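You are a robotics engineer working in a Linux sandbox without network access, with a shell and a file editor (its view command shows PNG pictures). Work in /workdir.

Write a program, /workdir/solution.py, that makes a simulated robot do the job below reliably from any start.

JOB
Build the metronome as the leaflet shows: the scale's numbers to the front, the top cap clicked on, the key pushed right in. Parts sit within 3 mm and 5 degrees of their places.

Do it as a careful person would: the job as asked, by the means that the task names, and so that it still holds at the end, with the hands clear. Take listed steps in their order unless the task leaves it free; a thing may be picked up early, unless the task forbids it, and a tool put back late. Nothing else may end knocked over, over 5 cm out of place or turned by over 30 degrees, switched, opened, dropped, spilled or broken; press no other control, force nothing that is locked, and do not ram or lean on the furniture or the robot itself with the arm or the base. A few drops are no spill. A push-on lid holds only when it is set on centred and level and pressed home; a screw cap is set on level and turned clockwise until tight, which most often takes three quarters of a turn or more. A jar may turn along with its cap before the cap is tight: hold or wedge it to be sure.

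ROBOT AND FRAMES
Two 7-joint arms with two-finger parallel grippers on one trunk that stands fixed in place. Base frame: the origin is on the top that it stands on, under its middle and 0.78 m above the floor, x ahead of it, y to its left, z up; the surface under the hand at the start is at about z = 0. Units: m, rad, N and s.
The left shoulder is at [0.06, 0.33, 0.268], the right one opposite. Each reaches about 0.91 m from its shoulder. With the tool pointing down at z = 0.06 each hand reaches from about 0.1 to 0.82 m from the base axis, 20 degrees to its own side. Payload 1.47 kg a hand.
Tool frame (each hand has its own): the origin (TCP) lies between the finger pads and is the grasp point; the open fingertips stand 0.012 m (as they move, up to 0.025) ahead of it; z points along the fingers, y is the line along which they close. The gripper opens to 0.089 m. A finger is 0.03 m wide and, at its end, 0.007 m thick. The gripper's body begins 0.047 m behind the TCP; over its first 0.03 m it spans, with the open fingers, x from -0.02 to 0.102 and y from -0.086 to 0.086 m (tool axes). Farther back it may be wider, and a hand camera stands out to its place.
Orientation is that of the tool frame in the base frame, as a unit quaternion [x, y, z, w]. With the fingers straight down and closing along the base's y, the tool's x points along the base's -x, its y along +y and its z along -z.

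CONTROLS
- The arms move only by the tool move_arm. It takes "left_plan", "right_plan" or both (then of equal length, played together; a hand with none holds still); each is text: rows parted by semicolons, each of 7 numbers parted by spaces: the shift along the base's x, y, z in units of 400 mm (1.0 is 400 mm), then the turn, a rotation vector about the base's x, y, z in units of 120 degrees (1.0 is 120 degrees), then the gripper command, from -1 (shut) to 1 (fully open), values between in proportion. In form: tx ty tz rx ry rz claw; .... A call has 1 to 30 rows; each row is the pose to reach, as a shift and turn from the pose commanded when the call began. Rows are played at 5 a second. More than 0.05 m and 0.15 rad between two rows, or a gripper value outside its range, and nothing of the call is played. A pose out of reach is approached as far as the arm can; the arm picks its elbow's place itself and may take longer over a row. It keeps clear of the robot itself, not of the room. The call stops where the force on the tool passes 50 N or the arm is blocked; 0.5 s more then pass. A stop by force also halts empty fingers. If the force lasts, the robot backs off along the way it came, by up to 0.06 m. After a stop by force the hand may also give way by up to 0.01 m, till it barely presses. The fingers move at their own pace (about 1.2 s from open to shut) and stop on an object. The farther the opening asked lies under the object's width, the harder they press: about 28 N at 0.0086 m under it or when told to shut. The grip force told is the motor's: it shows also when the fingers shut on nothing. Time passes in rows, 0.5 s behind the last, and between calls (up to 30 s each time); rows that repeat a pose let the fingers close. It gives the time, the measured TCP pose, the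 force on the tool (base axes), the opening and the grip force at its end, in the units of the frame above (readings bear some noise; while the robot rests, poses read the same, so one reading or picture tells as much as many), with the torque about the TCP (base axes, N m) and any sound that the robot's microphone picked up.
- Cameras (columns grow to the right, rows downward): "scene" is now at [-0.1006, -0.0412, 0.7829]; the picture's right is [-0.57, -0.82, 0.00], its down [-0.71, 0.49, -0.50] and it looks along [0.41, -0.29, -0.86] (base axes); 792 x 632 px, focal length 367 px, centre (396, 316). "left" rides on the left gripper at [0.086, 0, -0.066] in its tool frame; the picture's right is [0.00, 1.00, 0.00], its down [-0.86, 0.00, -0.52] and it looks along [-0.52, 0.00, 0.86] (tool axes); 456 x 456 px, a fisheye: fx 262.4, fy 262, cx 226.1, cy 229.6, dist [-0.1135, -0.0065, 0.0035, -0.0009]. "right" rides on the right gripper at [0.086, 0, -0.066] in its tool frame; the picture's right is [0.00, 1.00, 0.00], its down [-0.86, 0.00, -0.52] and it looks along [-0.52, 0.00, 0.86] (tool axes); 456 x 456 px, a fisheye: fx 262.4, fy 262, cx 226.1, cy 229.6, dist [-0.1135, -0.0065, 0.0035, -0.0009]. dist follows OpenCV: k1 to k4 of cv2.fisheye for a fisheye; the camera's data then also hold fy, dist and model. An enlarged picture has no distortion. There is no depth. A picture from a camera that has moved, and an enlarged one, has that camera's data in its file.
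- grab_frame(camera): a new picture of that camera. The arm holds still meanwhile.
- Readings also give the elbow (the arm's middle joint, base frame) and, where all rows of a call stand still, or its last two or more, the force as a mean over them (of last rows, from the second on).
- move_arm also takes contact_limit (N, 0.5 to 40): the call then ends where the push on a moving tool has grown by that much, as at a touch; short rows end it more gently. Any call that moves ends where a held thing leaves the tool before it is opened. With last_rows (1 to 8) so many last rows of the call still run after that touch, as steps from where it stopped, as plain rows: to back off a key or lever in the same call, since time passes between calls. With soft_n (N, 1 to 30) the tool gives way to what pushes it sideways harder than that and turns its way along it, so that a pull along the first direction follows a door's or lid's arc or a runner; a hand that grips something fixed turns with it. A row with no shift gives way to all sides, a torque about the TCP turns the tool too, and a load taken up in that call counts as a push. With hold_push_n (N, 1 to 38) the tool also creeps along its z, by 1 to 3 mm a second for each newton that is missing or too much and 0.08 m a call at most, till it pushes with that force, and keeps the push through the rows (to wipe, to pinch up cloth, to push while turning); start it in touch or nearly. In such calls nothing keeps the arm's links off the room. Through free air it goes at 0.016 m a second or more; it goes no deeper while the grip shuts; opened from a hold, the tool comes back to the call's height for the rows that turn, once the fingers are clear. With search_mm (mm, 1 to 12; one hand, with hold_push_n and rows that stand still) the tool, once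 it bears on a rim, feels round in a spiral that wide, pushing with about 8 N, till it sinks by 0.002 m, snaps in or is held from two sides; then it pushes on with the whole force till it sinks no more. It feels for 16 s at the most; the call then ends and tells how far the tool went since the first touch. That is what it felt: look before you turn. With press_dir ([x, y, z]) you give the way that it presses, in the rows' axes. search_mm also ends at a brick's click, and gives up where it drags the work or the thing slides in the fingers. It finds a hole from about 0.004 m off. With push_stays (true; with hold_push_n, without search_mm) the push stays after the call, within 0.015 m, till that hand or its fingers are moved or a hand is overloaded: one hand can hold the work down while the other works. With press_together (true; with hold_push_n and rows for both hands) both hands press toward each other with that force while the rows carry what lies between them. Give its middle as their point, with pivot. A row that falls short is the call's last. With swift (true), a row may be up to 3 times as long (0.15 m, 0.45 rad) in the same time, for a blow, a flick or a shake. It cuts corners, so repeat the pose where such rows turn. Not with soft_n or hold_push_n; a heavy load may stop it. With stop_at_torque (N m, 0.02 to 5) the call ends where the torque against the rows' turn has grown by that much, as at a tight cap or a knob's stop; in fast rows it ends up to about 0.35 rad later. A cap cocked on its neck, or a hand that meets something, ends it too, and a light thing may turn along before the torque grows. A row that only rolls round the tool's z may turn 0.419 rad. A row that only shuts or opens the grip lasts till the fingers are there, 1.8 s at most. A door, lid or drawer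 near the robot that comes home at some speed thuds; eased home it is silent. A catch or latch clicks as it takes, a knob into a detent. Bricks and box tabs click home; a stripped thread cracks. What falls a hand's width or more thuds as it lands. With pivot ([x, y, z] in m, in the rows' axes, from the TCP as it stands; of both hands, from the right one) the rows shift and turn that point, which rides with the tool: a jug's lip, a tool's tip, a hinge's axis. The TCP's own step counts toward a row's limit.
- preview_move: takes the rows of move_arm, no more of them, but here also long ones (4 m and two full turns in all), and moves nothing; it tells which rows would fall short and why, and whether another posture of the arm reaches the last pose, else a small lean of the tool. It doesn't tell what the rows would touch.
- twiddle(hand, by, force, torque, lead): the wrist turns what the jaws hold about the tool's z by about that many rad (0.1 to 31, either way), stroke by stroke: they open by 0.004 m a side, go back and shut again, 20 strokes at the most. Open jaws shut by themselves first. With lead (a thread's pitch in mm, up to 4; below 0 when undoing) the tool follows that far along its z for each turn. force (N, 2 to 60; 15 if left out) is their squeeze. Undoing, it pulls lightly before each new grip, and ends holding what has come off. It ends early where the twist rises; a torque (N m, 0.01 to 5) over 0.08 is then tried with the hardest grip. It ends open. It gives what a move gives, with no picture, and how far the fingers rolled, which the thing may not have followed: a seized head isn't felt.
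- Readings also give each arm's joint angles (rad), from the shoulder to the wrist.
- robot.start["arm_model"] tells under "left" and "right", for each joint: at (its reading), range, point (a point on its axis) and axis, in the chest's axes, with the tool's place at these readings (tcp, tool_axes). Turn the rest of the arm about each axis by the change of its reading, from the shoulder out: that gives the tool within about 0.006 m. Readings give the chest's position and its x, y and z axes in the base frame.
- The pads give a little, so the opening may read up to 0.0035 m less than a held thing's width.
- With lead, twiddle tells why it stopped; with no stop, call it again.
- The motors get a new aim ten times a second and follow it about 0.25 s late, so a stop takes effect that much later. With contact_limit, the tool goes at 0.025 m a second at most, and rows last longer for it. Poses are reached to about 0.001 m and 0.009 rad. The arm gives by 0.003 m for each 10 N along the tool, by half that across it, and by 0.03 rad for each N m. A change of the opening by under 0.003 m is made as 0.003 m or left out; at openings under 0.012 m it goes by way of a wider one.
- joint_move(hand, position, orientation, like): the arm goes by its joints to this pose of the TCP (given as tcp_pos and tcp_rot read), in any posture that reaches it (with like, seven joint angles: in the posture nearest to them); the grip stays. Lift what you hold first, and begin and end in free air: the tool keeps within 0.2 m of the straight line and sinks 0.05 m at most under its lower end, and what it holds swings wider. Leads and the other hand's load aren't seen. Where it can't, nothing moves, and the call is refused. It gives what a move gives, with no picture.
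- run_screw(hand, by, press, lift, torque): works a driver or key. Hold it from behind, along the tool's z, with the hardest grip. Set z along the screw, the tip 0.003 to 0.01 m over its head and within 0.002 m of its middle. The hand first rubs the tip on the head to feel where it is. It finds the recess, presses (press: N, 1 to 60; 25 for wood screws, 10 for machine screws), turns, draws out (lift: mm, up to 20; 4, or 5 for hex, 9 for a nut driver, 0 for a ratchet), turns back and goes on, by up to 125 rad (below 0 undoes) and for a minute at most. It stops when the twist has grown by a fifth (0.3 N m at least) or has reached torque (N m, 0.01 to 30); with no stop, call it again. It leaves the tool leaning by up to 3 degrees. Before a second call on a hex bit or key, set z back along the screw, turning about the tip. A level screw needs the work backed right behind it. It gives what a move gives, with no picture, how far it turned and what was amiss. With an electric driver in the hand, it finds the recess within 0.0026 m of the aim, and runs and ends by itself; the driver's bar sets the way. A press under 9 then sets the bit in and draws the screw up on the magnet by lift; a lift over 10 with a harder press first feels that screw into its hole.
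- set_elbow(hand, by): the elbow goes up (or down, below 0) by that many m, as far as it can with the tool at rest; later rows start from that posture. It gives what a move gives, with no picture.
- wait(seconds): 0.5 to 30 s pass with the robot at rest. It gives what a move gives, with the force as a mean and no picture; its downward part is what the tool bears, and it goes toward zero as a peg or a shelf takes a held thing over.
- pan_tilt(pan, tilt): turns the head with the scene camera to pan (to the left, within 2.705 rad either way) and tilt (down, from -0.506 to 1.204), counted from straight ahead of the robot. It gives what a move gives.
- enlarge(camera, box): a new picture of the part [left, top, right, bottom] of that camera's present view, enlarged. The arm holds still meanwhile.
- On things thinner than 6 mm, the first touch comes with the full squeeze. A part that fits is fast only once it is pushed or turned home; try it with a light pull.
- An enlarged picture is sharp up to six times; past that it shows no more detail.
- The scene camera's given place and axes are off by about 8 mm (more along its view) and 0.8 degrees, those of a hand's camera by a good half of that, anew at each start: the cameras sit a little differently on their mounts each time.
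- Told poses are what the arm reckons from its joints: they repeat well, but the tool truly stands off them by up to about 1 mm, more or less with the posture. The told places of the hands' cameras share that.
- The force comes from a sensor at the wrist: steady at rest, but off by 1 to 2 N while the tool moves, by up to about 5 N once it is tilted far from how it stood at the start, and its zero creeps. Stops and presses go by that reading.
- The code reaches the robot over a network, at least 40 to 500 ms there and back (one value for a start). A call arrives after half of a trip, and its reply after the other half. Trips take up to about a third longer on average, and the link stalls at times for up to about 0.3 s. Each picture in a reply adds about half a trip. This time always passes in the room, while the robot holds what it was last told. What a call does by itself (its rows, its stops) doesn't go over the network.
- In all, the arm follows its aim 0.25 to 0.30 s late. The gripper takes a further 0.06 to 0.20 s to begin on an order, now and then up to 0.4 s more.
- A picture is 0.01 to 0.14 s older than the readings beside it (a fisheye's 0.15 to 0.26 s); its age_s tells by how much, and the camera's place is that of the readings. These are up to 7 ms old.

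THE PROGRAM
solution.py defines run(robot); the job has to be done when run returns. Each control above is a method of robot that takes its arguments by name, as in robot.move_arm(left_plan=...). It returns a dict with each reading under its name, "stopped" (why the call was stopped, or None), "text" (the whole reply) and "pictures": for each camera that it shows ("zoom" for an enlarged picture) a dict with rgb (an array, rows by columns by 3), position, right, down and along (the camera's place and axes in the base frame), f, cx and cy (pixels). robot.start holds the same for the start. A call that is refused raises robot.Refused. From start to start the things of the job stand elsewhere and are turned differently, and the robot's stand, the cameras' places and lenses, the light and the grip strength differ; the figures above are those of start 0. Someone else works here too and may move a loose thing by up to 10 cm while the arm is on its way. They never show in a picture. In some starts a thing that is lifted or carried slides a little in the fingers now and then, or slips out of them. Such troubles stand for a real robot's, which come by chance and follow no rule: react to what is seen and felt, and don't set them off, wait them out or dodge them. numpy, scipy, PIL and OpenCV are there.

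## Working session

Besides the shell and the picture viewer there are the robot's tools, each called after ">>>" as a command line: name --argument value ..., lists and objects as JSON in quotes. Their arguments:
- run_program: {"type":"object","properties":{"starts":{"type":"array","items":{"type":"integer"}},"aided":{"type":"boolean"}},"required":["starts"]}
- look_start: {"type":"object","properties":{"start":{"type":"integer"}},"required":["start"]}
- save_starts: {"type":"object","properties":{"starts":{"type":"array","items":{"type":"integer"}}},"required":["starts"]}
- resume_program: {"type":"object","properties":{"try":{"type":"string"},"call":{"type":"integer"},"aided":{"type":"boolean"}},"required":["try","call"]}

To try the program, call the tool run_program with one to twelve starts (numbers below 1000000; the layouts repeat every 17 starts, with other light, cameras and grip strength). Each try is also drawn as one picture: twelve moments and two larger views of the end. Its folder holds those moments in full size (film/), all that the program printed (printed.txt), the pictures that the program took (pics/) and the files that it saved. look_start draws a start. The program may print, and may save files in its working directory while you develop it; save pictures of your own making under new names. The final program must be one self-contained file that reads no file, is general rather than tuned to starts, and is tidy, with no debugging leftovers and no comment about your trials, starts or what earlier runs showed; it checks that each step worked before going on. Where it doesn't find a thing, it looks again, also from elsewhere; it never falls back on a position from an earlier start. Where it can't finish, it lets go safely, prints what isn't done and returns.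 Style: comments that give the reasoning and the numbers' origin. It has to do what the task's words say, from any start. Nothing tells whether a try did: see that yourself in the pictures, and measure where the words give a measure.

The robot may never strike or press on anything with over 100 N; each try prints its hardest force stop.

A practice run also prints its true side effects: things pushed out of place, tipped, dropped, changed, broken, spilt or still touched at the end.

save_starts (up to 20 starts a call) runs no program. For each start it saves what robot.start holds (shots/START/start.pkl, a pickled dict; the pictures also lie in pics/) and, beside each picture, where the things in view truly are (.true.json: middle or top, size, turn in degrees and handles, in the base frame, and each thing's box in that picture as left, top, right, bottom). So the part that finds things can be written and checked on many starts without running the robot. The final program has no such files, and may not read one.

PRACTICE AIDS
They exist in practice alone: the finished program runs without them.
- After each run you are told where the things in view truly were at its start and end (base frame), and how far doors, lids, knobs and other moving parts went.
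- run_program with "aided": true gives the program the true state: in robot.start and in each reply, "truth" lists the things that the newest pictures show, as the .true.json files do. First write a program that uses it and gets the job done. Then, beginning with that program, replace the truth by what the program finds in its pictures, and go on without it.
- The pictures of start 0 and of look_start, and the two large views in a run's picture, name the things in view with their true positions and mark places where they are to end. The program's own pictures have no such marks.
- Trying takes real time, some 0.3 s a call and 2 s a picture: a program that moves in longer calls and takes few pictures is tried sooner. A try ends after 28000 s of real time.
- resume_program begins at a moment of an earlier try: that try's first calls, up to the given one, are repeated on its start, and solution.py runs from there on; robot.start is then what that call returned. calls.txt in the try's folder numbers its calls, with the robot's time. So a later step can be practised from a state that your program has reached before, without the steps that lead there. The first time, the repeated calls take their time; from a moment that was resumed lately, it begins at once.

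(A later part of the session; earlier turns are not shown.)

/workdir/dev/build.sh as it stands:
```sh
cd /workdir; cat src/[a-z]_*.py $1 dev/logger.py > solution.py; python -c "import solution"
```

View /workdir/runs/051_start2013/film.png

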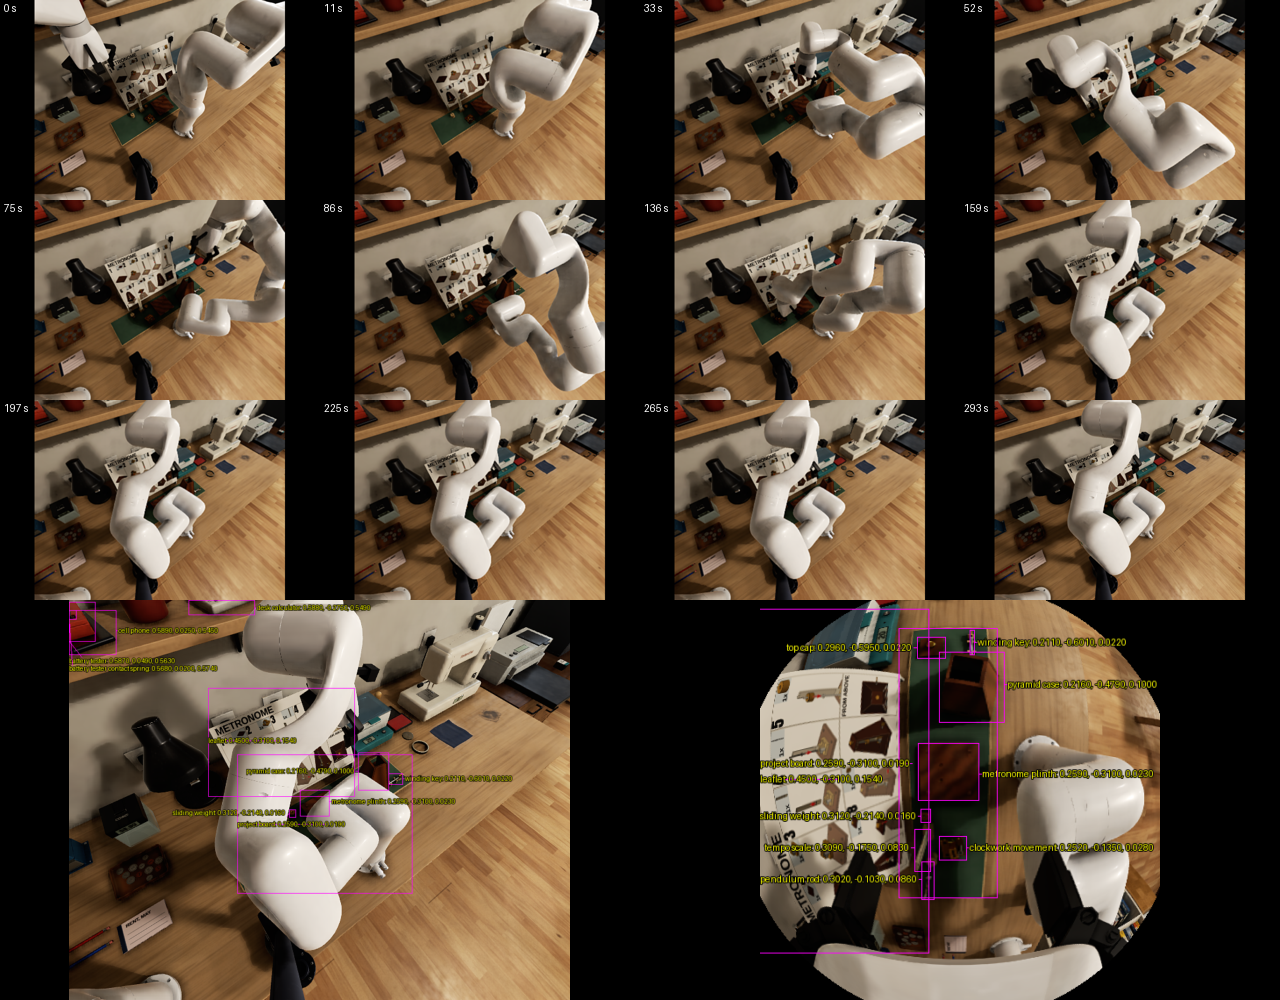

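View /workdir/runs/051_start2010/film.png

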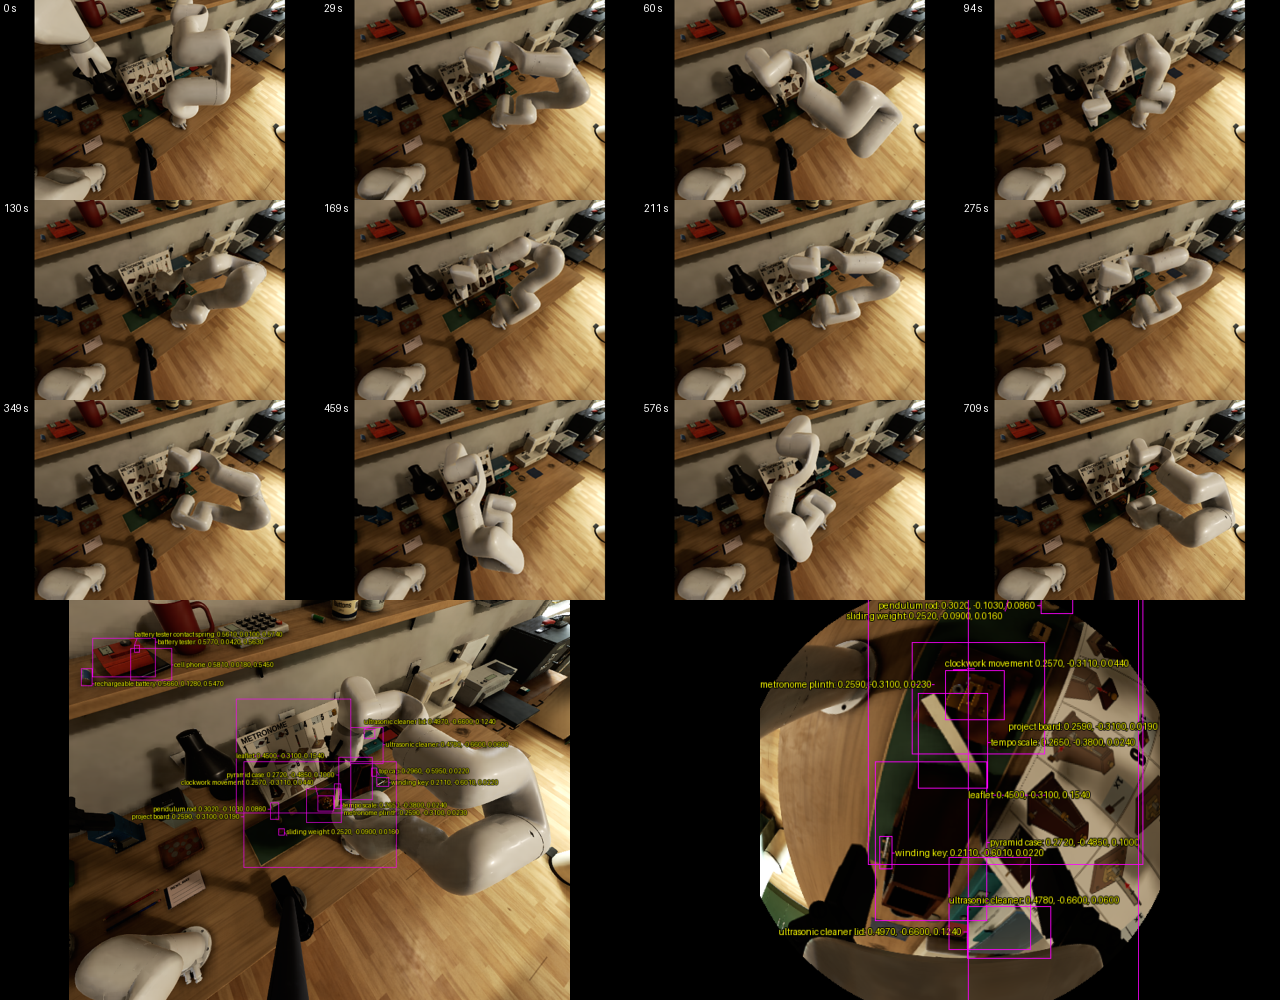

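```bash
cd /workdir && cat src/h_eyes.py && ls runs/051_start2010/pics | grep png | tr '\n' ' ' && cat dev/pm.py && sh dev/build.sh
```

```text
# ---------------------------------------------------------------------- eyes

SURE = 0.55             # true fits find over half of their edges
FOUND = 0.42            # chance fits of all but the smallest part find a third at the most
GLIMPSED = 0.35         # enough where a part is known to be, though partly hidden
STANDING = (4, 4, 0.5, 0.3, 0.3, 5)     # spreads for a part that stands on the mat
IN_HAND = (2, 1, 2, 0.7, 1.5, 1)        # and for one in the fingers, in the tool's axes
# How a part may give way in the fingers: how far down, within what spreads, and by how much
# that fit must be the better one. The cap rolls on its knob; the key's height shows poorly.
SLIDES = {"cap": (0, (2, 0.7, 3, 8, 8, 4), 0.06), "key": (8, (1, 1, 6, 0.7, 1.5, 1), 0.1),
          "any": (12, (1, 1, 9, 0.7, 5, 1), 0.06)}
# For looking over the board: the y looked at, the distance and the hand's yaw.
LOOKOUTS = ((-0.2, 0.48, -90), (0.2, 0.38, -90), (0.03, 0.4, 90), (0.25, 0.3, 90),
            (-0.15, 0.42, 90), (-0.3, 0.42, 0), (0, 0.45, 0))


def best(results):
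    return max(results, key=lambda result: result[1], default=(None, 0.0))


class Eyes:
    """Takes the camera round, and keeps the parts' poses on the bench up to date."""

    def __init__(self, robot, bench, hand, helper):
        self.bench, self.hand, self.arm = bench, hand, hand.arm
        self.camera, self.side = Camera(robot, self.arm), Camera(robot, helper.arm, self.arm)
        self.first_views = []   # of the board, before anything was moved

    def fly(self, place, yaw, lean=0):
        """A move high over the bench, for as long as nothing is known of it."""
        goal = hand_pose(place, yaw * DEG, lean * DEG)
        rows = rows_between(self.arm.aim, goal, swing=yaw * DEG - self.arm.wound_yaw())
        if self.arm.play(rows + [goal] * 2):
            raise Trouble("the arm was stopped on its way")

    def sightings(self, x, y):
        """Seeks the plinth from over (x, y), then looks at it from all round. Returns views with its poses."""
        shape, sightings = self.bench["plinth"].shape, []

        def sight(view, middle, half_size, stances):
            pose, share = best(fit_pose([view], shape, pose, (5, 5, 5, 0.5, 0.5, 2))
                               for pose in sweep(view, shape, middle, half_size, stances, 3))
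            note("sight", share)
            if share > FOUND:
                sightings.append((view, pose))
            return pose

        self.fly((x, y, 0.33), -90, 20)
        first = sight(self.camera.look([(0.1, y - 0.25, 0), (0.45, y + 0.25, 0)]),
                      np.array([0.28, y, BOARD_TOP]), (0.12, 0.2), headings(range(-20, 21, 4)))
        for yaw, lean in ((110, 20), (90, -10), (30, 0), (-60, -10), (-150, 0)) if sightings else ():
            fingers = hand_pose((0, 0, 0), yaw * DEG, lean * DEG)[:2, 2]
            self.fly((*first[:2, 3] - 0.1 * fingers, 0.25), yaw, lean)
            sight(self.camera.look(apply(first, shape.corners), 0.03),
                  place_of(first), (0.03, 0.03), [turn(z=yaw_of(first))])
        return sightings

    def calibrate(self):
        """Finds the plinth, and with it the board and the right camera's true mount."""
        self.fly((0.2, -0.65, 0.33), -130)
        # The work lies before the right arm: straight ahead of it, or to one side.
        for x, y in ((0.29, -0.33), (0.29, -0.48), (0.23, -0.26)):
            self.camera.mount = self.camera.told_mount
            sightings = self.sightings(x, y)
            if len(sightings) >= 4:
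                board, miss = self.camera.calibrate(sightings, np.array(rectangle((-60, 60), (-60, 60), 14)) * MM)
                note("board", board, "miss", miss)
                if miss < 8:        # pixels: the arm's own error makes a few, a false sighting tens of them
                    self.bench.board = self.bench["plinth"].pose = board
                    return
        raise Trouble("the plinth is not to be seen")

    def calibrate_side(self):
        """Corrects the left camera's mount, so that it shows the plinth where the right one does."""
        plinth = self.bench["plinth"]
        view = self.side.look(plinth.corners(), 0.04)
        pose, share = fit_pose([view], plinth.shape, plinth.pose, (8, 8, 8, 0.4, 0.4, 0.4), tries=6)
        note("side", inv(plinth.pose) @ pose, share)
        if share > GLIMPSED:
            self.side.mount = inv(view.tool) @ plinth.pose @ inv(pose) @ view.camera

    def side_view(self, part, points):
        """For a slim part, a list with the left camera's picture of the points.

        The right camera lies in the plane between the fingers, and so can hardly
        tell how such a part has slid or swung in that plane.
        """
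        calibrated = self.side.mount is not self.side.told_mount
        return [self.side.look(points, 0.025)] if part.slim and calibrated else []

    def look_at(self, point, distance, half_size, yaw=-90, slant=0):
        """Takes the empty hand to where it sees the point, from about that side."""
        self.arm.set_opening(FULL_OPENING)
        skin = hand_skin(FULL_OPENING)
        for further, change, lean in product((0, 0.05, 0.1, 0.15), (0, 20, -20, 45, -45, 90, -90, 135, -135, 180),
                                             (18 - slant, 18 - slant / 2, 5, -10)):
            pose = hand_pose((0, 0, 0), (yaw + change) * DEG, lean * DEG)
            # Past the fingers, the view is free round a line 18 degrees off the tool's axis.
            seen = place_of(self.camera.mount) + apply(turn(y=-18 * DEG), (0, 0, distance + further))
            pose = moved_to(pose, point - apply(pose, seen))
            if (self.bench.spare_reach(pose) > 0.02 and self.bench.winding(pose) > -150 * DEG
                    and self.bench.gap(apply(pose, skin), 3 * CLEAR) > 2 * CLEAR):
                self.hand.travel(pose)
                return self.camera.look([point], half_size)
        raise Trouble("there is no place to look from")

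    def search(self, view, part, middle, half_size, lost):
        """The part's likeliest pose round middle, and its share of edges found."""
        bench = self.bench
        screens = bench.things(*lost)
        likely = [part.pose] if part.fitted else [part.goal()] if part.tries and part.base.fitted else []
        for pose in likely + ([] if part.holder is None else [bench.board @ part.holder]):
            if view.shows(apply(pose, part.shape.corners)).all():
                views = [view] + self.side_view(part, apply(pose, part.shape.corners))
                pose, share = fit_pose(views, part.shape, pose, part.play, screens, tries=3)
                note("likely", part.name, inv(bench.board) @ pose, share)
                if share > FOUND + part.chance:
                    return pose, 1.0
        if part.holder is not None:
            return None, 0.0

        def stands_free(pose):
            """What seems to stand within another thing is a part of that."""
            inside = min(part.shape.gap(apply(inv(pose) @ there, shape.points()), CLEAR)
                         for shape, there in screens)
            return min(inside, bench.gap(apply(pose, part.shape.corners), CLEAR, *lost) / 3) > -1.5 * MM

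        yaws = np.arange(-40, 41, 4) if part.fitted else np.arange(0, 360 / len(part.twins), 8)
        poses = sweep(view, part.shape, np.r_[middle[:2], BOARD_TOP], half_size, headings(yaws), 8)
        return best(result for result in (fit_pose([view], part.shape, pose, STANDING) for pose in poses)
                    if stands_free(result[0]))

    def survey(self, parts):
        """Looks over the board, from one place after another, till the parts are found."""
        bench, views = self.bench, []
        found = {part: (None, 0.0) for part in parts}
        for y, distance, yaw in LOOKOUTS:
            lost = [part for part in parts if found[part][1] < SURE]
            if not lost and len(views) >= 3:
                break
            middle = apply(bench.board, (-0.02, y, 0))
            views.append(self.look_at(middle, distance, 0.5 * distance, yaw))
            for part in sorted(lost, key=lambda part: -part.size):
                pose, share = self.search(views[-1], part, middle, (0.14, 0.4 * distance), lost)
                note("find", part.name, inv(bench.board) @ pose, share) if share > 0.4 else None
                if share > max(found[part][1], FOUND):
                    found[part] = pose, share
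                    bench.put(part, pose)
                if found[part][1]:
                    lost.remove(part)
        self.first_views = self.first_views or views
        for part in parts:
            if not part.fitted:
                part.pose, part.astray = found[part][0], False
        part = bench.loose()[0]
        # After a mishap, the part whose turn it is gets a closer look.
        if found[part][1] < (SURE if part.tries < 2 else 1) or part.doubts > 1:
            self.hunt(part, views)

    def look_round(self, part):
        """Close views of the part from over it and from three sides."""
        middle = apply(part.pose, part.middle)
        return [self.look_at(middle, 0.19 + part.size / 2, 0.03 + 0.6 * part.size, yaw, slant)
                for yaw, slant in ((-90, 0), (-110, 35), (0, 35), (110, 35))]

    def leads(self, part, views):
        """Yields poses at which a part that may have fallen seems to be, the likeliest first."""
        bench = self.bench
        if part.pose is not None:
            yield part.pose
        if part.presses:
            yield part.goal()
        lists = [sweep(view, part.shape, apply(bench.board, (-0.02, y, 0)), (0.45 * distance,) * 2,
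                       part.stances(), 40, before)
                 for view, before, (y, distance, _) in zip(views, self.first_views, LOOKOUTS)]
        # The third lookout is over the plinth.
        lists.append(sweep(views[2], part.shape, apply(bench["plinth"].pose, (0, 0, PLINTH_TOP)),
                           (PLINTH_HALF,) * 2, part.stances(), 5, self.first_views[2]))
        if part.last_held is not None:
            lists.sort(key=lambda poses: norm(apply(poses[0], part.middle) - place_of(part.last_held)))
            lists.insert(2, [bench.landing(part, part.last_held)])
        for poses in zip_longest(*lists):
            yield from (pose for pose in poses if pose is not None and min(bench.gaps(part, pose)[:3]) > -6 * MM)

    def make_out(self, part, views):
        """The pose near the part's own that fits the views best, however it lies, and its share."""
        bench = self.bench
        screens, middle = bench.things(part), apply(part.pose, part.middle)
        floor = np.r_[middle[:2], bench.floor(middle)]

        def refine(pose, share_of_spreads):
            longest = pose[:3, :3] @ part.length
            about = shift(*apply(pose, part.middle)) @ turn(z=np.arctan2(longest[1], longest[0]))
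            spreads = np.multiply(share_of_spreads, (part.size / MM / 10, 4, 12, 12, 12, 5))
            fitted, share = fit_pose(views, part.shape, pose, spreads, screens, about, 2)
            return (fitted, share) if bench.bears(part, fitted) else (pose, 0.0)

        starts = [part.pose] + sweep(views[0], part.shape, floor, (0.04, 0.04), part.stances(), 5)
        results = [refine(start, 1) for start in starts]
        if part.name == "scale":        # it may even have landed on its foot
            results += [fit_pose(views, part.shape, shift(*floor) @ heading, (12, 12, 0.5, 1, 1, 25), screens, tries=2)
                        for heading in headings((0, 90))]
        pose = best(refine(best(results)[0] @ spin, 0.5) for spin in part.look_alikes)[0]
        if len(part.twins) > 2:         # it is round: the y axis is laid level, for the fingers to close along
            pose = pose @ turn(z=np.arctan2(pose[2, 1], pose[2, 0]))
        pose, share = refine(pose, 0.15)
        # A thin part's shadow tilts its fit by up to 15 degrees: what all but lies flat does lie flat.
        flat = part.nearest_rest(pose, bench.floor(apply(pose, part.middle)))
        if any(grip.low for grip in part.grips) and np.abs(apply(pose - flat, part.shape.corners)).max() < 5 * MM:
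            pose = refine(flat, (0.15, 0.15, 0, 0, 0, 0.3))[0]
        # The fewer edges are in view, the more easily they find their like by chance.
        seen, whole = (sum(len(view.edges(part.shape, pose, hiding)) for view in views)
                       for hiding in ([(bench.surroundings, bench.board), *screens], ()))
        return pose, share * min(0.5 + seen / max(whole, 1), 1)

    def hunt(self, part, views):
        """Follows up one lead after another, till the part is made out."""
        surveyed, visited, results = part.pose, list(part.dead_ends), []
        for part.pose in self.leads(part, views):
            middle = apply(part.pose, part.middle)
            if part.pose is surveyed or all(norm(middle - other) > 0.025 for other in visited):
                visited.append(middle)
                try:
                    results.append(self.make_out(part, self.look_round(part)))
                    note("hunt", part.name, middle / MM, apply(results[-1][0], part.middle) / MM, tilt_of(results[-1][0]) / DEG, results[-1][1])
                except Trouble:
                    continue
                if results[-1][1] < GLIMPSED:
                    part.dead_ends.append(middle)
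                if results[-1][1] > SURE + part.chance or len(results) == 7:
                    break
        pose, share = best(results)
        part.pose, part.doubts = surveyed, 0
        if share > FOUND + part.chance and (surveyed is None or cdist(
                apply(pose, part.shape.corners), part.corners()).min(axis=1).max() > 4 * MM):
            part.pose, part.astray, part.tumbled = pose, True, True

    def read_scale(self, scale):
        """Tells by the print which face of a scale that has tumbled is its front, and which end its top.

        The back is blank, and so are the lowest 30 mm of the front.
        """
        views = self.look_round(scale)
        strip = np.array([[(-2, y, z) for y in np.arange(-6, 6.1, 0.5)] for z in np.arange(34, 146, 0.5)]) * MM

        def evidence(pose):
            total = 0
            for view in views:
                if unit(place_of(view.camera) - apply(pose, scale.middle)) @ pose[:3, 0] < -0.25:
                    grey = sample(view.rgb.mean(axis=2).astype(np.float32) + 4, view.project(apply(pose, strip)))
                    marks = np.abs(cv2.GaussianBlur(grey, (0, 0), 1.2) / cv2.blur(grey, (3, 21)) - 1).mean(axis=1)
                    # Print varies the brightness by 4 percent and more, a blank face by under one.
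                    shown = view.shows(apply(pose, strip[:, 12]), self.bench.things(scale))
                    total += (np.minimum(marks[shown], 0.04) - 0.015).sum()
            # With nothing else to go by, its foot lies nearest to where the foot was.
            far = norm(place_of(pose) - place_of(scale.pose if scale.last_held is None else scale.last_held))
            note("print", total, far)
            return total - far

        scale.pose = max((scale.pose @ flip @ spin for flip in flips(75) for spin in spins(2)), key=evidence)

    def read_cap(self, cap):
        """Tells which of the cap's sides is the longer. Like the case's top, it is 0.6 mm off square."""
        view = self.look_at(place_of(cap.pose), 0.3, 0.04)
        self.see(cap, view=view)
        strip = np.array([[(x, y, 8) for x in np.arange(23, 30, 0.1)] for y in np.arange(-20, 20, 0.2)]) * MM

        def rim(spin):
            """Where the wood's red ends. The bevel's glint makes it fall once before, further in."""
            red, green, _ = sample(view.rgb, view.project(apply(cap.pose @ spin, strip))).mean(axis=0).T
            redness = (red - green) / (red + green + 30)
            fall = np.maximum(redness[:-4] - redness[4:], 0)
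            return np.flatnonzero(fall >= 0.4 * fall.max())[-1]

        back, left, front, right = map(rim, spins(4))
        note("rim", back + front - left - right)
        if back + front < left + right:
            cap.pose = cap.pose @ turn(z=90 * DEG)

    def see(self, part, turns=(np.eye(4),), view=None):
        """Measures a part from where the hand is."""
        view = view or self.camera.look(part.corners(), 0.015)
        pose, share = best(fit_pose([view], part.shape, part.pose @ spin,
                                    STANDING if part.holder is None else part.play,
                                    self.bench.things(part), tries=3) for spin in turns)
        note("see", part.name, inv(part.pose) @ pose, share)
        # A fit that has wandered far may have found a few edges of a part that is further off still.
        if share < (0.4 if norm(place_of(pose) - place_of(part.pose)) < 4 * MM else SURE):
            part.doubts += 1
            raise Trouble("the %s is not where it was" % part.name)
        part.pose = pose

    def see_held(self, views=None, must=True):
        """Measures how the part lies in the fingers: it may have slid down or swung."""
        hand, part = self.hand, self.hand.part
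        views = views or [self.camera.look(part.corners(), 0.02)] + self.side_view(part, part.corners())
        tool, screens = views[0].tool, self.bench.things(part)
        pads = tool @ shift(z=0.012)
        pose, share = fit_pose(views, part.shape, tool @ hand.taken, IN_HAND, screens, pads, 3)
        sunk, spreads, margin = SLIDES.get(part.name, SLIDES["any"])
        slid, slid_share = fit_pose(views, part.shape, shift(z=-sunk * MM) @ tool @ hand.taken, spreads,
                                    screens, hand_pose(place_of(pads), yaw_of(tool)), 4)
        if slid_share > share + margin and norm(apply(pose - slid, part.shape.corners), axis=1).max() > 3 * MM:
            pose, share, hand.taken = slid, slid_share, inv(tool) @ slid
            note("SLID")
        note("held", part.name, inv(tool @ hand.hold) @ pose, share, slid_share)
        if share > GLIMPSED:
            part.pose, hand.hold = pose, inv(tool) @ pose
            hand.taken = hand.hold if part.slim else hand.taken
        elif must:
            raise Trouble("the %s can't be made out in the fingers" % part.name)

    def line_up(self, part, mouth, seen):
        """Measures the held part and the thing seen in the same pictures. mouth: where it is to go in."""
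        both = [*part.corners(), *seen.corners()]
        views = [self.camera.look(both, 0.008), *self.side_view(part, both),
                 self.camera.look([apply(mouth, part.nose), apply(part.pose, part.nose)], 0.03)]
        self.see_held(views)
        screens = self.bench.things(seen) if seen in self.bench.kit else [(part.shape, part.pose)]
        pose, share = fit_pose(views, seen.shape, seen.pose, np.multiply(seen.play, 0.7), screens, tries=3)
        note("base", seen.name, inv(seen.pose) @ pose, share)
        if share < GLIMPSED - 0.05:     # it lies in the hand's shadow
            raise Trouble("the %s is not where it was" % seen.name)
        if part.name != "case":     # which hides too much of the plinth for a close measure
            self.bench.put(seen, pose)

    def inspect(self, part):
        """Measures a part on its seat, and those by it, from two sides. Returns them."""
        names = {"scale": [], "rod": ["movement", "scale"], "case": [],
                 "weight": ["plinth", "movement", "scale", "rod"]}
        things = [self.bench[name] for name in names.get(part.name, [part.base.name])] + [part]
        size = max(thing.size for thing in things)
        middle = np.minimum(apply(part.pose, part.middle), (1, 1, 0.11 if part.slim else 1))
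        views = [self.look_at(middle, 0.19 + size / 2, 0.02 + 0.6 * size, yaw, 40) for yaw in part.sides]
        views += self.side_view(part, np.vstack([thing.corners() for thing in things]))
        for thing in things:
            screens = self.bench.things(thing)
            pose, share = fit_pose(views, thing.shape, thing.pose, thing.play, screens, tries=4)
            if thing is part:
                # It may also stand proud of its seat.
                proud = fit_pose(views, part.shape, part.goal(5 * MM), np.add(part.play, 2), screens, tries=4)
                note("proud", inv(part.goal()) @ proud[0], proud[1])
                pose, share = proud if proud[1] > share + 0.1 else (pose, share)
            note("check", thing.name, inv(thing.goal() if thing.base else self.bench.board) @ pose, share)
            if share > GLIMPSED + thing.chance:
                self.bench.put(thing, pose)
            elif thing is part or thing.name in ("scale", "rod"):
                thing.fitted = False
                raise Trouble("the %s is not on its seat" % thing.name)
        return things

    def see_weight(self):
        """Measures the weight through the case's window. Returns whether it was made out."""
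        plinth, weight = self.bench["plinth"], self.bench["weight"]
        close = self.look_at(place_of(weight.ideal()), 0.26, 0.04, 165, 30)
        wide = self.camera.look(plinth.corners(), 0.02)
        self.bench.put(plinth, fit_pose([wide], plinth.shape, plinth.pose, plinth.play,
                                        self.bench.things(plinth), tries=3)[0])
        weight.pose, share = fit_pose([close], weight.shape, weight.ideal(), (2.5, 2.5, 0.2, 1, 1, 0), tries=4)
        note("window", weight.off_centre() / MM, share)
        return share > GLIMPSED / 2     # it is dark in there
000_left.png 000_right.png 000_scene.png 009_zoom.png 013_zoom.png 016_zoom.png 018_zoom.png 021_zoom.png 023_zoom.png 026_zoom.png 029_zoom.png 032_zoom.png 033_zoom.png 034_zoom.png 038_zoom.png 041_zoom.png 044_zoom.png 048_zoom.png 051_zoom.png 058_zoom.png 059_zoom.png 071_zoom.png 075_zoom.png 078_zoom.png 081_zoom.png 085_zoom.png 086_zoom.png 088_zoom.png 090_zoom.png 091_zoom.png 097_zoom.png 098_zoom.png 099_zoom.png 117_zoom.png 120_zoom.png 121_zoom.png 127_zoom.png 130_zoom.png 131_zoom.png 132_zoom.png 135_zoom.png 136_zoom.png 137_zoom.png 140_zoom.png 142_zoom.png 143_zoom.png 145_zoom.png 148_zoom.png 149_zoom.png 150_zoom.png 152_zoom.png 154_zoom.png 157_zoom.png 159_zoom.png 163_zoom.png 165_zoom.png 167_zoom.png 170_zoom.png 180_zoom.png 182_zoom.png 183_zoom.png 184_zoom.png 187_zoom.png 188_zoom.png 189_zoom.png 192_zoom.png 194_zoom.png 195_zoom.png 197_zoom.png 199_zoom.png 200_zoom.png 201_zoom.png 204_zoom.png 206_zoom.png 208_zoom.png 210_zoom.png 214_zoom.png 216_zoom.png 218_zoom.png 220_zoom.png 226_zoom.png 232_zoom.png 239_zoom.png 245_zoom.png 252_zoom.png 258_zoom.png 260_zoom.png 261_zoom.png 263_zoom.png 266_zoom.png 267_zoom.png 268_zoom.png 270_zoom.png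 272_zoom.png 273_zoom.png 275_zoom.png 278_zoom.png 279_zoom.png 280_zoom.png 282_zoom.png 284_zoom.png 286_zoom.png 288_zoom.png 292_zoom.png 294_zoom.png 296_zoom.png 298_zoom.png import sys,cv2,numpy as np
run=sys.argv[1]; cols=int(sys.argv[2]); S=int(sys.argv[3]); ims=[]
for n in sys.argv[4:]:
    im=cv2.imread(f'/workdir/runs/{run}/pics/{int(n):03d}_zoom.png'); k=S/max(im.shape[:2])
    im=cv2.resize((255*(im/255.)**0.7).astype(np.uint8),None,fx=k,fy=k,interpolation=cv2.INTER_AREA)
    o=np.zeros((S,S,3),np.uint8); o[:im.shape[0],:im.shape[1]]=im[:S,:S]; cv2.putText(o,n,(4,14),0,0.5,(0,255,255),1); ims.append(o)
while len(ims)%cols: ims.append(ims[0]*0)
cv2.imwrite('/tmp/m.png',np.vstack([np.hstack(ims[i:i+cols]) for i in range(0,len(ims),cols)]))
```

>>> run_program --starts '[2013,2010]' --aided true

```text
start 2013: the program ran to its end; ended at 731 s after 360 calls; force stops 0; side effects: none; picture: runs/052_start2013/film.png
truly, at the start (base frame, m): clockwork movement middle [0.22, -0.185, 0.028], turned -82.0 degrees; tempo scale middle [0.309, -0.175, 0.083], turned -90.0 degrees; pendulum rod middle [0.302, -0.103, 0.086], turned -90.0 degrees; sliding weight middle [0.312, -0.214, 0.016], turned -173.0 degrees; pyramid case middle [0.216, -0.479, 0.1], turned 80.0 degrees; winding key middle [0.211, -0.601, 0.022], turned -90.0 degrees; top cap middle [0.296, -0.595, 0.022], turned -90.0 degrees; cell phone middle [0.589, 0.025, 0.545], turned -80.0 degrees; mug middle [0.588, -0.119, 0.588], turned -95.0 degrees; desk calculator middle [0.588, -0.275, 0.549], turned 11.0 degrees; silver bangle middle [0.28, -0.82, 0.006], turned 0.0 degrees; bench lamp middle [0.501, 0.01, 0.228], turned -90.0 degrees; ultrasonic cleaner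 start button middle [0.407, -0.72, 0.048], slid to -0.0 (shut 0.0, open 0.003); running medal middle [0.36, -0.83, 0.003], turned 0.0 degrees; leaflet middle [0.45, -0.31, 0.154], turned -90.0 degrees; denim patch middle [0.263, -0.996, 0.001], its own corners [[0.198, -1.065, 0.001], [0.326, -1.058, 0.005], [0.325, -0.931, 0.001], [0.197, -0.937, 0.001]], 100% lying open
truly, at the end (base frame, m): clockwork movement middle [0.258, -0.308, 0.044], turned -92.0 degrees; tempo scale middle [0.256, -0.308, 0.127], turned -92.0 degrees; pendulum rod middle [0.24, -0.31, 0.115], turned -106.0 degrees; sliding weight middle [0.24, -0.311, 0.135], turned -11.0 degrees; pyramid case middle [0.26, -0.309, 0.116], turned -90.0 degrees; winding key middle [0.254, -0.352, 0.047], turned -92.0 degrees; top cap middle [0.248, -0.309, 0.219], turned -90.0 degrees; ultrasonic cleaner lid middle [0.497, -0.66, 0.124], turned to -0.0 degrees (shut 0.0, open 100.0); ultrasonic cleaner start button middle [0.407, -0.72, 0.048], slid to -0.0 (shut 0.0, open 0.003); ultrasonic cleaner middle [0.478, -0.66, 0.06], turned -90.0 degrees; leaflet middle [0.45, -0.31, 0.154], turned -90.0 degrees; metronome plinth middle [0.26, -0.309, 0.023], turned -90.0 degrees; project board middle [0.259, -0.31, 0.019], turned -90.0 degrees; battery tester middle [0.587, 0.049, 0.563], turned 2.0 degrees; battery tester contact spring middle [0.568, 0.02, 0.574], slid to -0.0 (shut 0.0, open 0.002); silver bangle middle [0.28, -0.82, 0.006], turned 0.0 degrees
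truly, parts that move: ultrasonic cleaner start button slides from 0 (shut) to 3 (open) mm: -0 at the start, -0 to -0 on the way, -0 at the end; ultrasonic cleaner lid turns from 0 (shut) to 100 (open) degrees: -0 at the start, -0 to -0 on the way, -0 at the end; bench lamp switch slides from 0 (shut) to 2 (open) mm: -0 at the start, -0 to -0 on the way, -0 at the end; battery tester contact spring slides from 0 (shut) to 2 (open) mm: -0 at the start, -0 to -0 on the way, -0 at the end
Trying again: the case slipped out of the fingers.
The metronome is built.

start 2010: the program ran to its end; ended at 790 s after 337 calls; force stops 0; side effects: none; picture: runs/052_start2010/film.png
truly, at the start (base frame, m): clockwork movement middle [0.219, -0.022, 0.028], turned 157.0 degrees; tempo scale middle [0.309, -0.175, 0.083], turned -90.0 degrees; pendulum rod middle [0.302, -0.103, 0.086], turned -90.0 degrees; sliding weight middle [0.252, -0.09, 0.016], turned -81.0 degrees; pyramid case middle [0.271, -0.485, 0.1], turned -96.0 degrees; winding key middle [0.211, -0.601, 0.022], turned -90.0 degrees; top cap middle [0.296, -0.595, 0.022], turned -90.0 degrees; rechargeable battery middle [0.565, -0.473, 0.547], turned -75.0 degrees; leaflet middle [0.45, -0.31, 0.154], turned -90.0 degrees; buttons jar middle [0.55, -0.56, 0.584], turned -143.0 degrees; mug middle [0.588, -0.119, 0.588], turned -95.0 degrees; desk calculator clear button middle [0.561, -0.341, 0.561], slid to -0.0 (shut 0.0, open 0.003); desk calculator one button middle [0.556, -0.316, 0.561], slid to -0.0 (shut 0.0, open 0.003); desk calculator four button middle [0.551, -0.29, 0.561], slid to -0.0 (shut 0.0, open 0.003); ultrasonic cleaner lid middle [0.497, -0.66, 0.124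], turned to -0.0 degrees (shut 0.0, open 100.0); desk calculator zero button middle [0.586, -0.336, 0.561], slid to -0.0 (shut 0.0, open 0.003)
truly, at the end (base frame, m): clockwork movement middle [0.258, -0.308, 0.044], turned -92.0 degrees; tempo scale middle [0.256, -0.308, 0.127], turned -92.0 degrees; pendulum rod middle [0.24, -0.31, 0.115], turned -106.0 degrees; sliding weight middle [0.239, -0.311, 0.135], turned -126.0 degrees; pyramid case middle [0.26, -0.31, 0.116], turned -90.0 degrees; winding key middle [0.254, -0.352, 0.046], turned -92.0 degrees; top cap middle [0.248, -0.31, 0.219], turned -91.0 degrees; ultrasonic cleaner lid middle [0.497, -0.66, 0.124], turned to -0.0 degrees (shut 0.0, open 100.0); rechargeable battery middle [0.566, 0.128, 0.547], turned -91.0 degrees; ultrasonic cleaner start button middle [0.407, -0.72, 0.048], slid to -0.0 (shut 0.0, open 0.003); ultrasonic cleaner middle [0.478, -0.66, 0.06], turned -90.0 degrees; leaflet middle [0.45, -0.31, 0.154], turned -90.0 degrees; metronome plinth middle [0.26, -0.309, 0.023], turned -90.0 degrees; battery tester middle [0.577, 0.042, 0.563], turned 9.0 degrees; project board middle [0.259, -0.31, 0.019], turned -90.0 degrees; battery tester contact spring middle [0.561, 0.01, 0.574], slid to -0.0 (shut 0.0, open 0.002)
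truly, parts that move: desk calculator clear button slides from 0 (shut) to 3 (open) mm: -0 at the start, -0 to -0 on the way, -0 at the end; desk calculator one button slides from 0 (shut) to 3 (open) mm: -0 at the start, -0 to -0 on the way, -0 at the end; desk calculator four button slides from 0 (shut) to 3 (open) mm: -0 at the start, -0 to -0 on the way, -0 at the end; ultrasonic cleaner lid turns from 0 (shut) to 100 (open) degrees: -0 at the start, -0 to -0 on the way, -0 at the end; desk calculator zero button slides from 0 (shut) to 3 (open) mm: -0 at the start, -0 to -0 on the way, -0 at the end; desk calculator two button slides from 0 (shut) to 3 (open) mm: -0 at the start, -0 to -0 on the way, -0 at the end; ultrasonic cleaner start button slides from 0 (shut) to 3 (open) mm: -0 at the start, -0 to -0 on the way, -0 at the end; desk calculator seven button slides from 0 (shut) to 3 (open) mm: -0 at the start, -0 to -0 on the way, -0 at the end
Trying again: the cap is not where it was.
The metronome is built.
```

```bash
cd /workdir && cat > solution.py <<'E'
def run(robot):
    print(robot.start["text"][:1500])
E
sed -n 84,135p runs/051_start2010/calls.txt | tr '\n' ';'; python dev/pm.py 051_start2010 5 300 85 86 88 90 91 97 98 99 117 120 121 127 130 131 132 135 136 137 140 142
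```

```text
84 205.9 s move_arm;85 207.2 s move_arm;86 209.3 s move_arm;87 211.5 s move_arm;88 213.4 s move_arm;89 215.1 s move_arm;90 221.1 s move_arm;91 223.7 s move_arm;92 224.2 s enlarge;93 230.3 s move_arm;94 233.4 s move_arm;95 233.8 s enlarge;96 234.4 s enlarge;97 237.7 s move_arm;98 239.8 s move_arm;99 245.9 s move_arm;100 248.6 s move_arm;101 249.1 s enlarge;102 256.9 s move_arm;103 257.3 s enlarge;104 257.9 s enlarge;105 259.0 s enlarge;106 266.1 s move_arm;107 267.9 s move_arm;108 268.3 s enlarge;109 268.8 s enlarge;110 269.9 s enlarge;111 274.5 s move_arm;112 274.9 s enlarge;113 280.4 s move_arm;114 280.9 s enlarge;115 281.5 s enlarge;116 286.1 s move_arm;117 286.5 s enlarge;118 291.0 s move_arm;119 291.5 s enlarge;120 292.0 s enlarge;121 293.1 s enlarge;122 298.0 s move_arm;123 298.4 s enlarge;124 302.0 s move_arm;125 302.4 s enlarge;126 307.3 s move_arm;127 307.8 s enlarge;128 312.6 s move_arm;129 312.9 s enlarge;130 329.9 s move_arm;131 332.9 s move_arm;132 333.3 s enlarge;133 336.3 s move_arm;134 336.7 s enlarge;135 342.6 s move_arm;
```

>>> resume_program --try "051_start2013" --call 48

```text
start 2013: the program ran to its end; ended at 138 s after 0 calls; force stops 0; side effects: none; picture: runs/053_start2013/film.png
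truly, at the start (base frame, m): clockwork movement middle [0.22, -0.185, 0.028], turned -82.0 degrees; tempo scale middle [0.309, -0.175, 0.083], turned -90.0 degrees; pendulum rod middle [0.302, -0.103, 0.086], turned -90.0 degrees; sliding weight middle [0.312, -0.214, 0.016], turned -173.0 degrees; pyramid case middle [0.216, -0.479, 0.1], turned 80.0 degrees; winding key middle [0.211, -0.601, 0.022], turned -90.0 degrees; top cap middle [0.296, -0.595, 0.022], turned -90.0 degrees; cell phone middle [0.589, 0.025, 0.545], turned -80.0 degrees; mug middle [0.588, -0.119, 0.588], turned -95.0 degrees; desk calculator middle [0.588, -0.275, 0.549], turned 11.0 degrees; silver bangle middle [0.28, -0.82, 0.006], turned 0.0 degrees; bench lamp middle [0.501, 0.01, 0.228], turned -90.0 degrees; ultrasonic cleaner start button middle [0.407, -0.72, 0.048], slid to -0.0 (shut 0.0, open 0.003); running medal middle [0.36, -0.83, 0.003], turned 0.0 degrees; leaflet middle [0.45, -0.31, 0.154], turned -90.0 degrees; denim patch middle [0.263, -0.996, 0.001], its own corners [[0.198, -1.065, 0.001], [0.326, -1.058, 0.005], [0.325, -0.931, 0.001], [0.197, -0.937, 0.001]], 100% lying open
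truly, at the end (base frame, m): clockwork movement middle [0.252, -0.135, 0.028], turned -81.0 degrees; tempo scale middle [0.309, -0.175, 0.083], turned -90.0 degrees; pendulum rod middle [0.302, -0.103, 0.086], turned -90.0 degrees; sliding weight middle [0.312, -0.214, 0.016], turned -173.0 degrees; pyramid case middle [0.216, -0.479, 0.1], turned 80.0 degrees; top cap middle [0.296, -0.595, 0.022], turned -90.0 degrees; metronome plinth middle [0.259, -0.31, 0.023], turned -90.0 degrees; project board middle [0.259, -0.31, 0.019], turned -90.0 degrees; charging pad middle [0.46, -0.18, 0.007], turned -90.0 degrees; leaflet middle [0.45, -0.31, 0.154], turned -90.0 degrees; battery charger middle [0.452, -0.42, 0.016], turned -90.0 degrees; bench lamp middle [0.501, 0.01, 0.228], turned -90.0 degrees; battery tester middle [0.587, 0.049, 0.563], turned 2.0 degrees; battery tester contact spring middle [0.568, 0.02, 0.574], slid to -0.0 (shut 0.0, open 0.002); bench lamp switch middle [0.573, -0.037, 0.022], slid to -0.0 (shut 0.0, open 0.002); cell phone middle [0.589, 0.025, 0.545], turned -80.0 degrees
truly, parts that move: ultrasonic cleaner start button slides from 0 (shut) to 3 (open) mm: -0 at the start, -0 to -0 on the way, -0 at the end; ultrasonic cleaner lid turns from 0 (shut) to 100 (open) degrees: -0 at the start, -0 to -0 on the way, -0 at the end; bench lamp switch slides from 0 (shut) to 2 (open) mm: -0 at the start, -0 to -0 on the way, -0 at the end; battery tester contact spring slides from 0 (shut) to 2 (open) mm: -0 at the start, -0 to -0 on the way, -0 at the end
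t: 138.4
left_tcp_pos: [0.2582, 0.2107, 0.4481]
left_tcp_rot: [-0.003, 0.954, -0.301, 0.002]
left_force: [0.6, 0.2, 0.9]
left_mean force: [0.52, 0.2, 0.94]
left_wrist_torque: [0.06, 0.06, -0.06]
left_opening: 0.0
left_grip_force: 22.7
left_joint angles: [0.798, -1.058, -0.377, 2.276, 0.182, 1.548, -2.56]
left_elbow: [-0.0881, 0.509, 0.4541]
right_tcp_pos: [0.22, -0.1845, 0.0887]
right_tcp_rot: [-0.07, 0.996, -0.005, -0.055]
right_force: [-0.2, 0.2, 0.5]
right_mean force: [-0.23, 0.21, 0.46]
right_wrist_torque: [-0.03, -0.04, 0.0]
right_opening: 0.0621
right_grip_force: 0.1
right_joint angles: [0.415, -0.646, 0.333, 2.995, 0.328, 0.89, -2.829]
right_elbow: [-0.0718, -0.37, 0.532]
right joints allow a turn about the tool's z of: [4.363, -1.396]
chest position: [0.0001, -0.0, 0.2681]
chest axes: [[1.0, 0.0, 0.0], [0.0, 1.0, 0.0], [0.0, 0.0, 1.0]]
head pan, tilt: [-0.609, 1.004]
```

>>> resume_program --try "051_start2013" --call 54

```text
start 2013: the program ran to its end; ended at 160 s after 0 calls; force stops 0; side effects: none; picture: runs/054_start2013/film.png
truly, at the start (base frame, m): clockwork movement middle [0.22, -0.185, 0.028], turned -82.0 degrees; tempo scale middle [0.309, -0.175, 0.083], turned -90.0 degrees; pendulum rod middle [0.302, -0.103, 0.086], turned -90.0 degrees; sliding weight middle [0.312, -0.214, 0.016], turned -173.0 degrees; pyramid case middle [0.216, -0.479, 0.1], turned 80.0 degrees; winding key middle [0.211, -0.601, 0.022], turned -90.0 degrees; top cap middle [0.296, -0.595, 0.022], turned -90.0 degrees; cell phone middle [0.589, 0.025, 0.545], turned -80.0 degrees; mug middle [0.588, -0.119, 0.588], turned -95.0 degrees; desk calculator middle [0.588, -0.275, 0.549], turned 11.0 degrees; silver bangle middle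 [0.28, -0.82, 0.006], turned 0.0 degrees; bench lamp middle [0.501, 0.01, 0.228], turned -90.0 degrees; ultrasonic cleaner start button middle [0.407, -0.72, 0.048], slid to -0.0 (shut 0.0, open 0.003); running medal middle [0.36, -0.83, 0.003], turned 0.0 degrees; leaflet middle [0.45, -0.31, 0.154], turned -90.0 degrees; denim patch middle [0.263, -0.996, 0.001], its own corners [[0.198, -1.065, 0.001], [0.326, -1.058, 0.005], [0.325, -0.931, 0.001], [0.197, -0.937, 0.001]], 100% lying open
truly, at the end (base frame, m): clockwork movement middle [0.252, -0.135, 0.028], turned -81.0 degrees; tempo scale middle [0.309, -0.175, 0.083], turned -90.0 degrees; pendulum rod middle [0.302, -0.103, 0.086], turned -90.0 degrees; sliding weight middle [0.312, -0.214, 0.016], turned -173.0 degrees; pyramid case middle [0.216, -0.479, 0.1], turned 80.0 degrees; winding key middle [0.211, -0.601, 0.022], turned -90.0 degrees; top cap middle [0.296, -0.595, 0.022], turned -90.0 degrees; leaflet middle [0.45, -0.31, 0.154], turned -90.0 degrees; metronome plinth middle [0.259, -0.31, 0.023], turned -90.0 degrees; project board middle [0.259, -0.31, 0.019], turned -90.0 degrees; battery tester middle [0.587, 0.049, 0.563], turned 2.0 degrees; battery tester contact spring middle [0.568, 0.02, 0.574], slid to -0.0 (shut 0.0, open 0.002); cell phone middle [0.589, 0.025, 0.545], turned -80.0 degrees; desk calculator middle [0.588, -0.275, 0.549], turned 11.0 degrees; buttons jar middle [0.55, -0.56, 0.584], turned -143.0 degrees
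truly, parts that move: ultrasonic cleaner start button slides from 0 (shut) to 3 (open) mm: -0 at the start, -0 to -0 on the way, -0 at the end; battery tester contact spring slides from 0 (shut) to 2 (open) mm: -0 at the start, -0 to -0 on the way, -0 at the end; bench lamp switch slides from 0 (shut) to 2 (open) mm: -0 at the start, -0 to -0 on the way, -0 at the end; ultrasonic cleaner lid turns from 0 (shut) to 100 (open) degrees: -0 at the start, -0 to -0 on the way, -0 at the end
t: 160.3
left_tcp_pos: [0.2582, 0.2106, 0.4481]
left_tcp_rot: [-0.003, 0.954, -0.301, 0.002]
left_force: [0.5, 0.3, 0.8]
left_wrist_torque: [0.03, 0.04, -0.04]
left_opening: 0.0
left_grip_force: 22.6
left_joint angles: [0.798, -1.058, -0.377, 2.276, 0.182, 1.548, -2.56]
left_elbow: [-0.0881, 0.5089, 0.454]
right_tcp_pos: [0.24, -0.3243, 0.3625]
right_tcp_rot: [0.703, -0.702, 0.082, 0.081]
right_force: [0.0, 0.2, -0.3]
right_wrist_torque: [-0.01, -0.01, -0.01]
right_opening: 0.0888
right_grip_force: 0.0
right_joint angles: [-1.33, -1.497, 0.48, 2.339, 0.45, 2.007, 0.583]
right_elbow: [0.0149, -0.044, 0.336]
right hand out of reach, approached as far as the arm can: row 1 (row 1: the arm would meet the robot's body; short by 0.023 m and 0.017 rad)
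right joints allow a turn about the tool's z of: [0.0, 0.0]
chest position: [0.0001, -0.0, 0.2681]
chest axes: [[1.0, 0.0, 0.0], [0.0, 1.0, 0.0], [0.0, 0.0, 1.0]]
head pan, tilt: [-0.609, 1.004]
```

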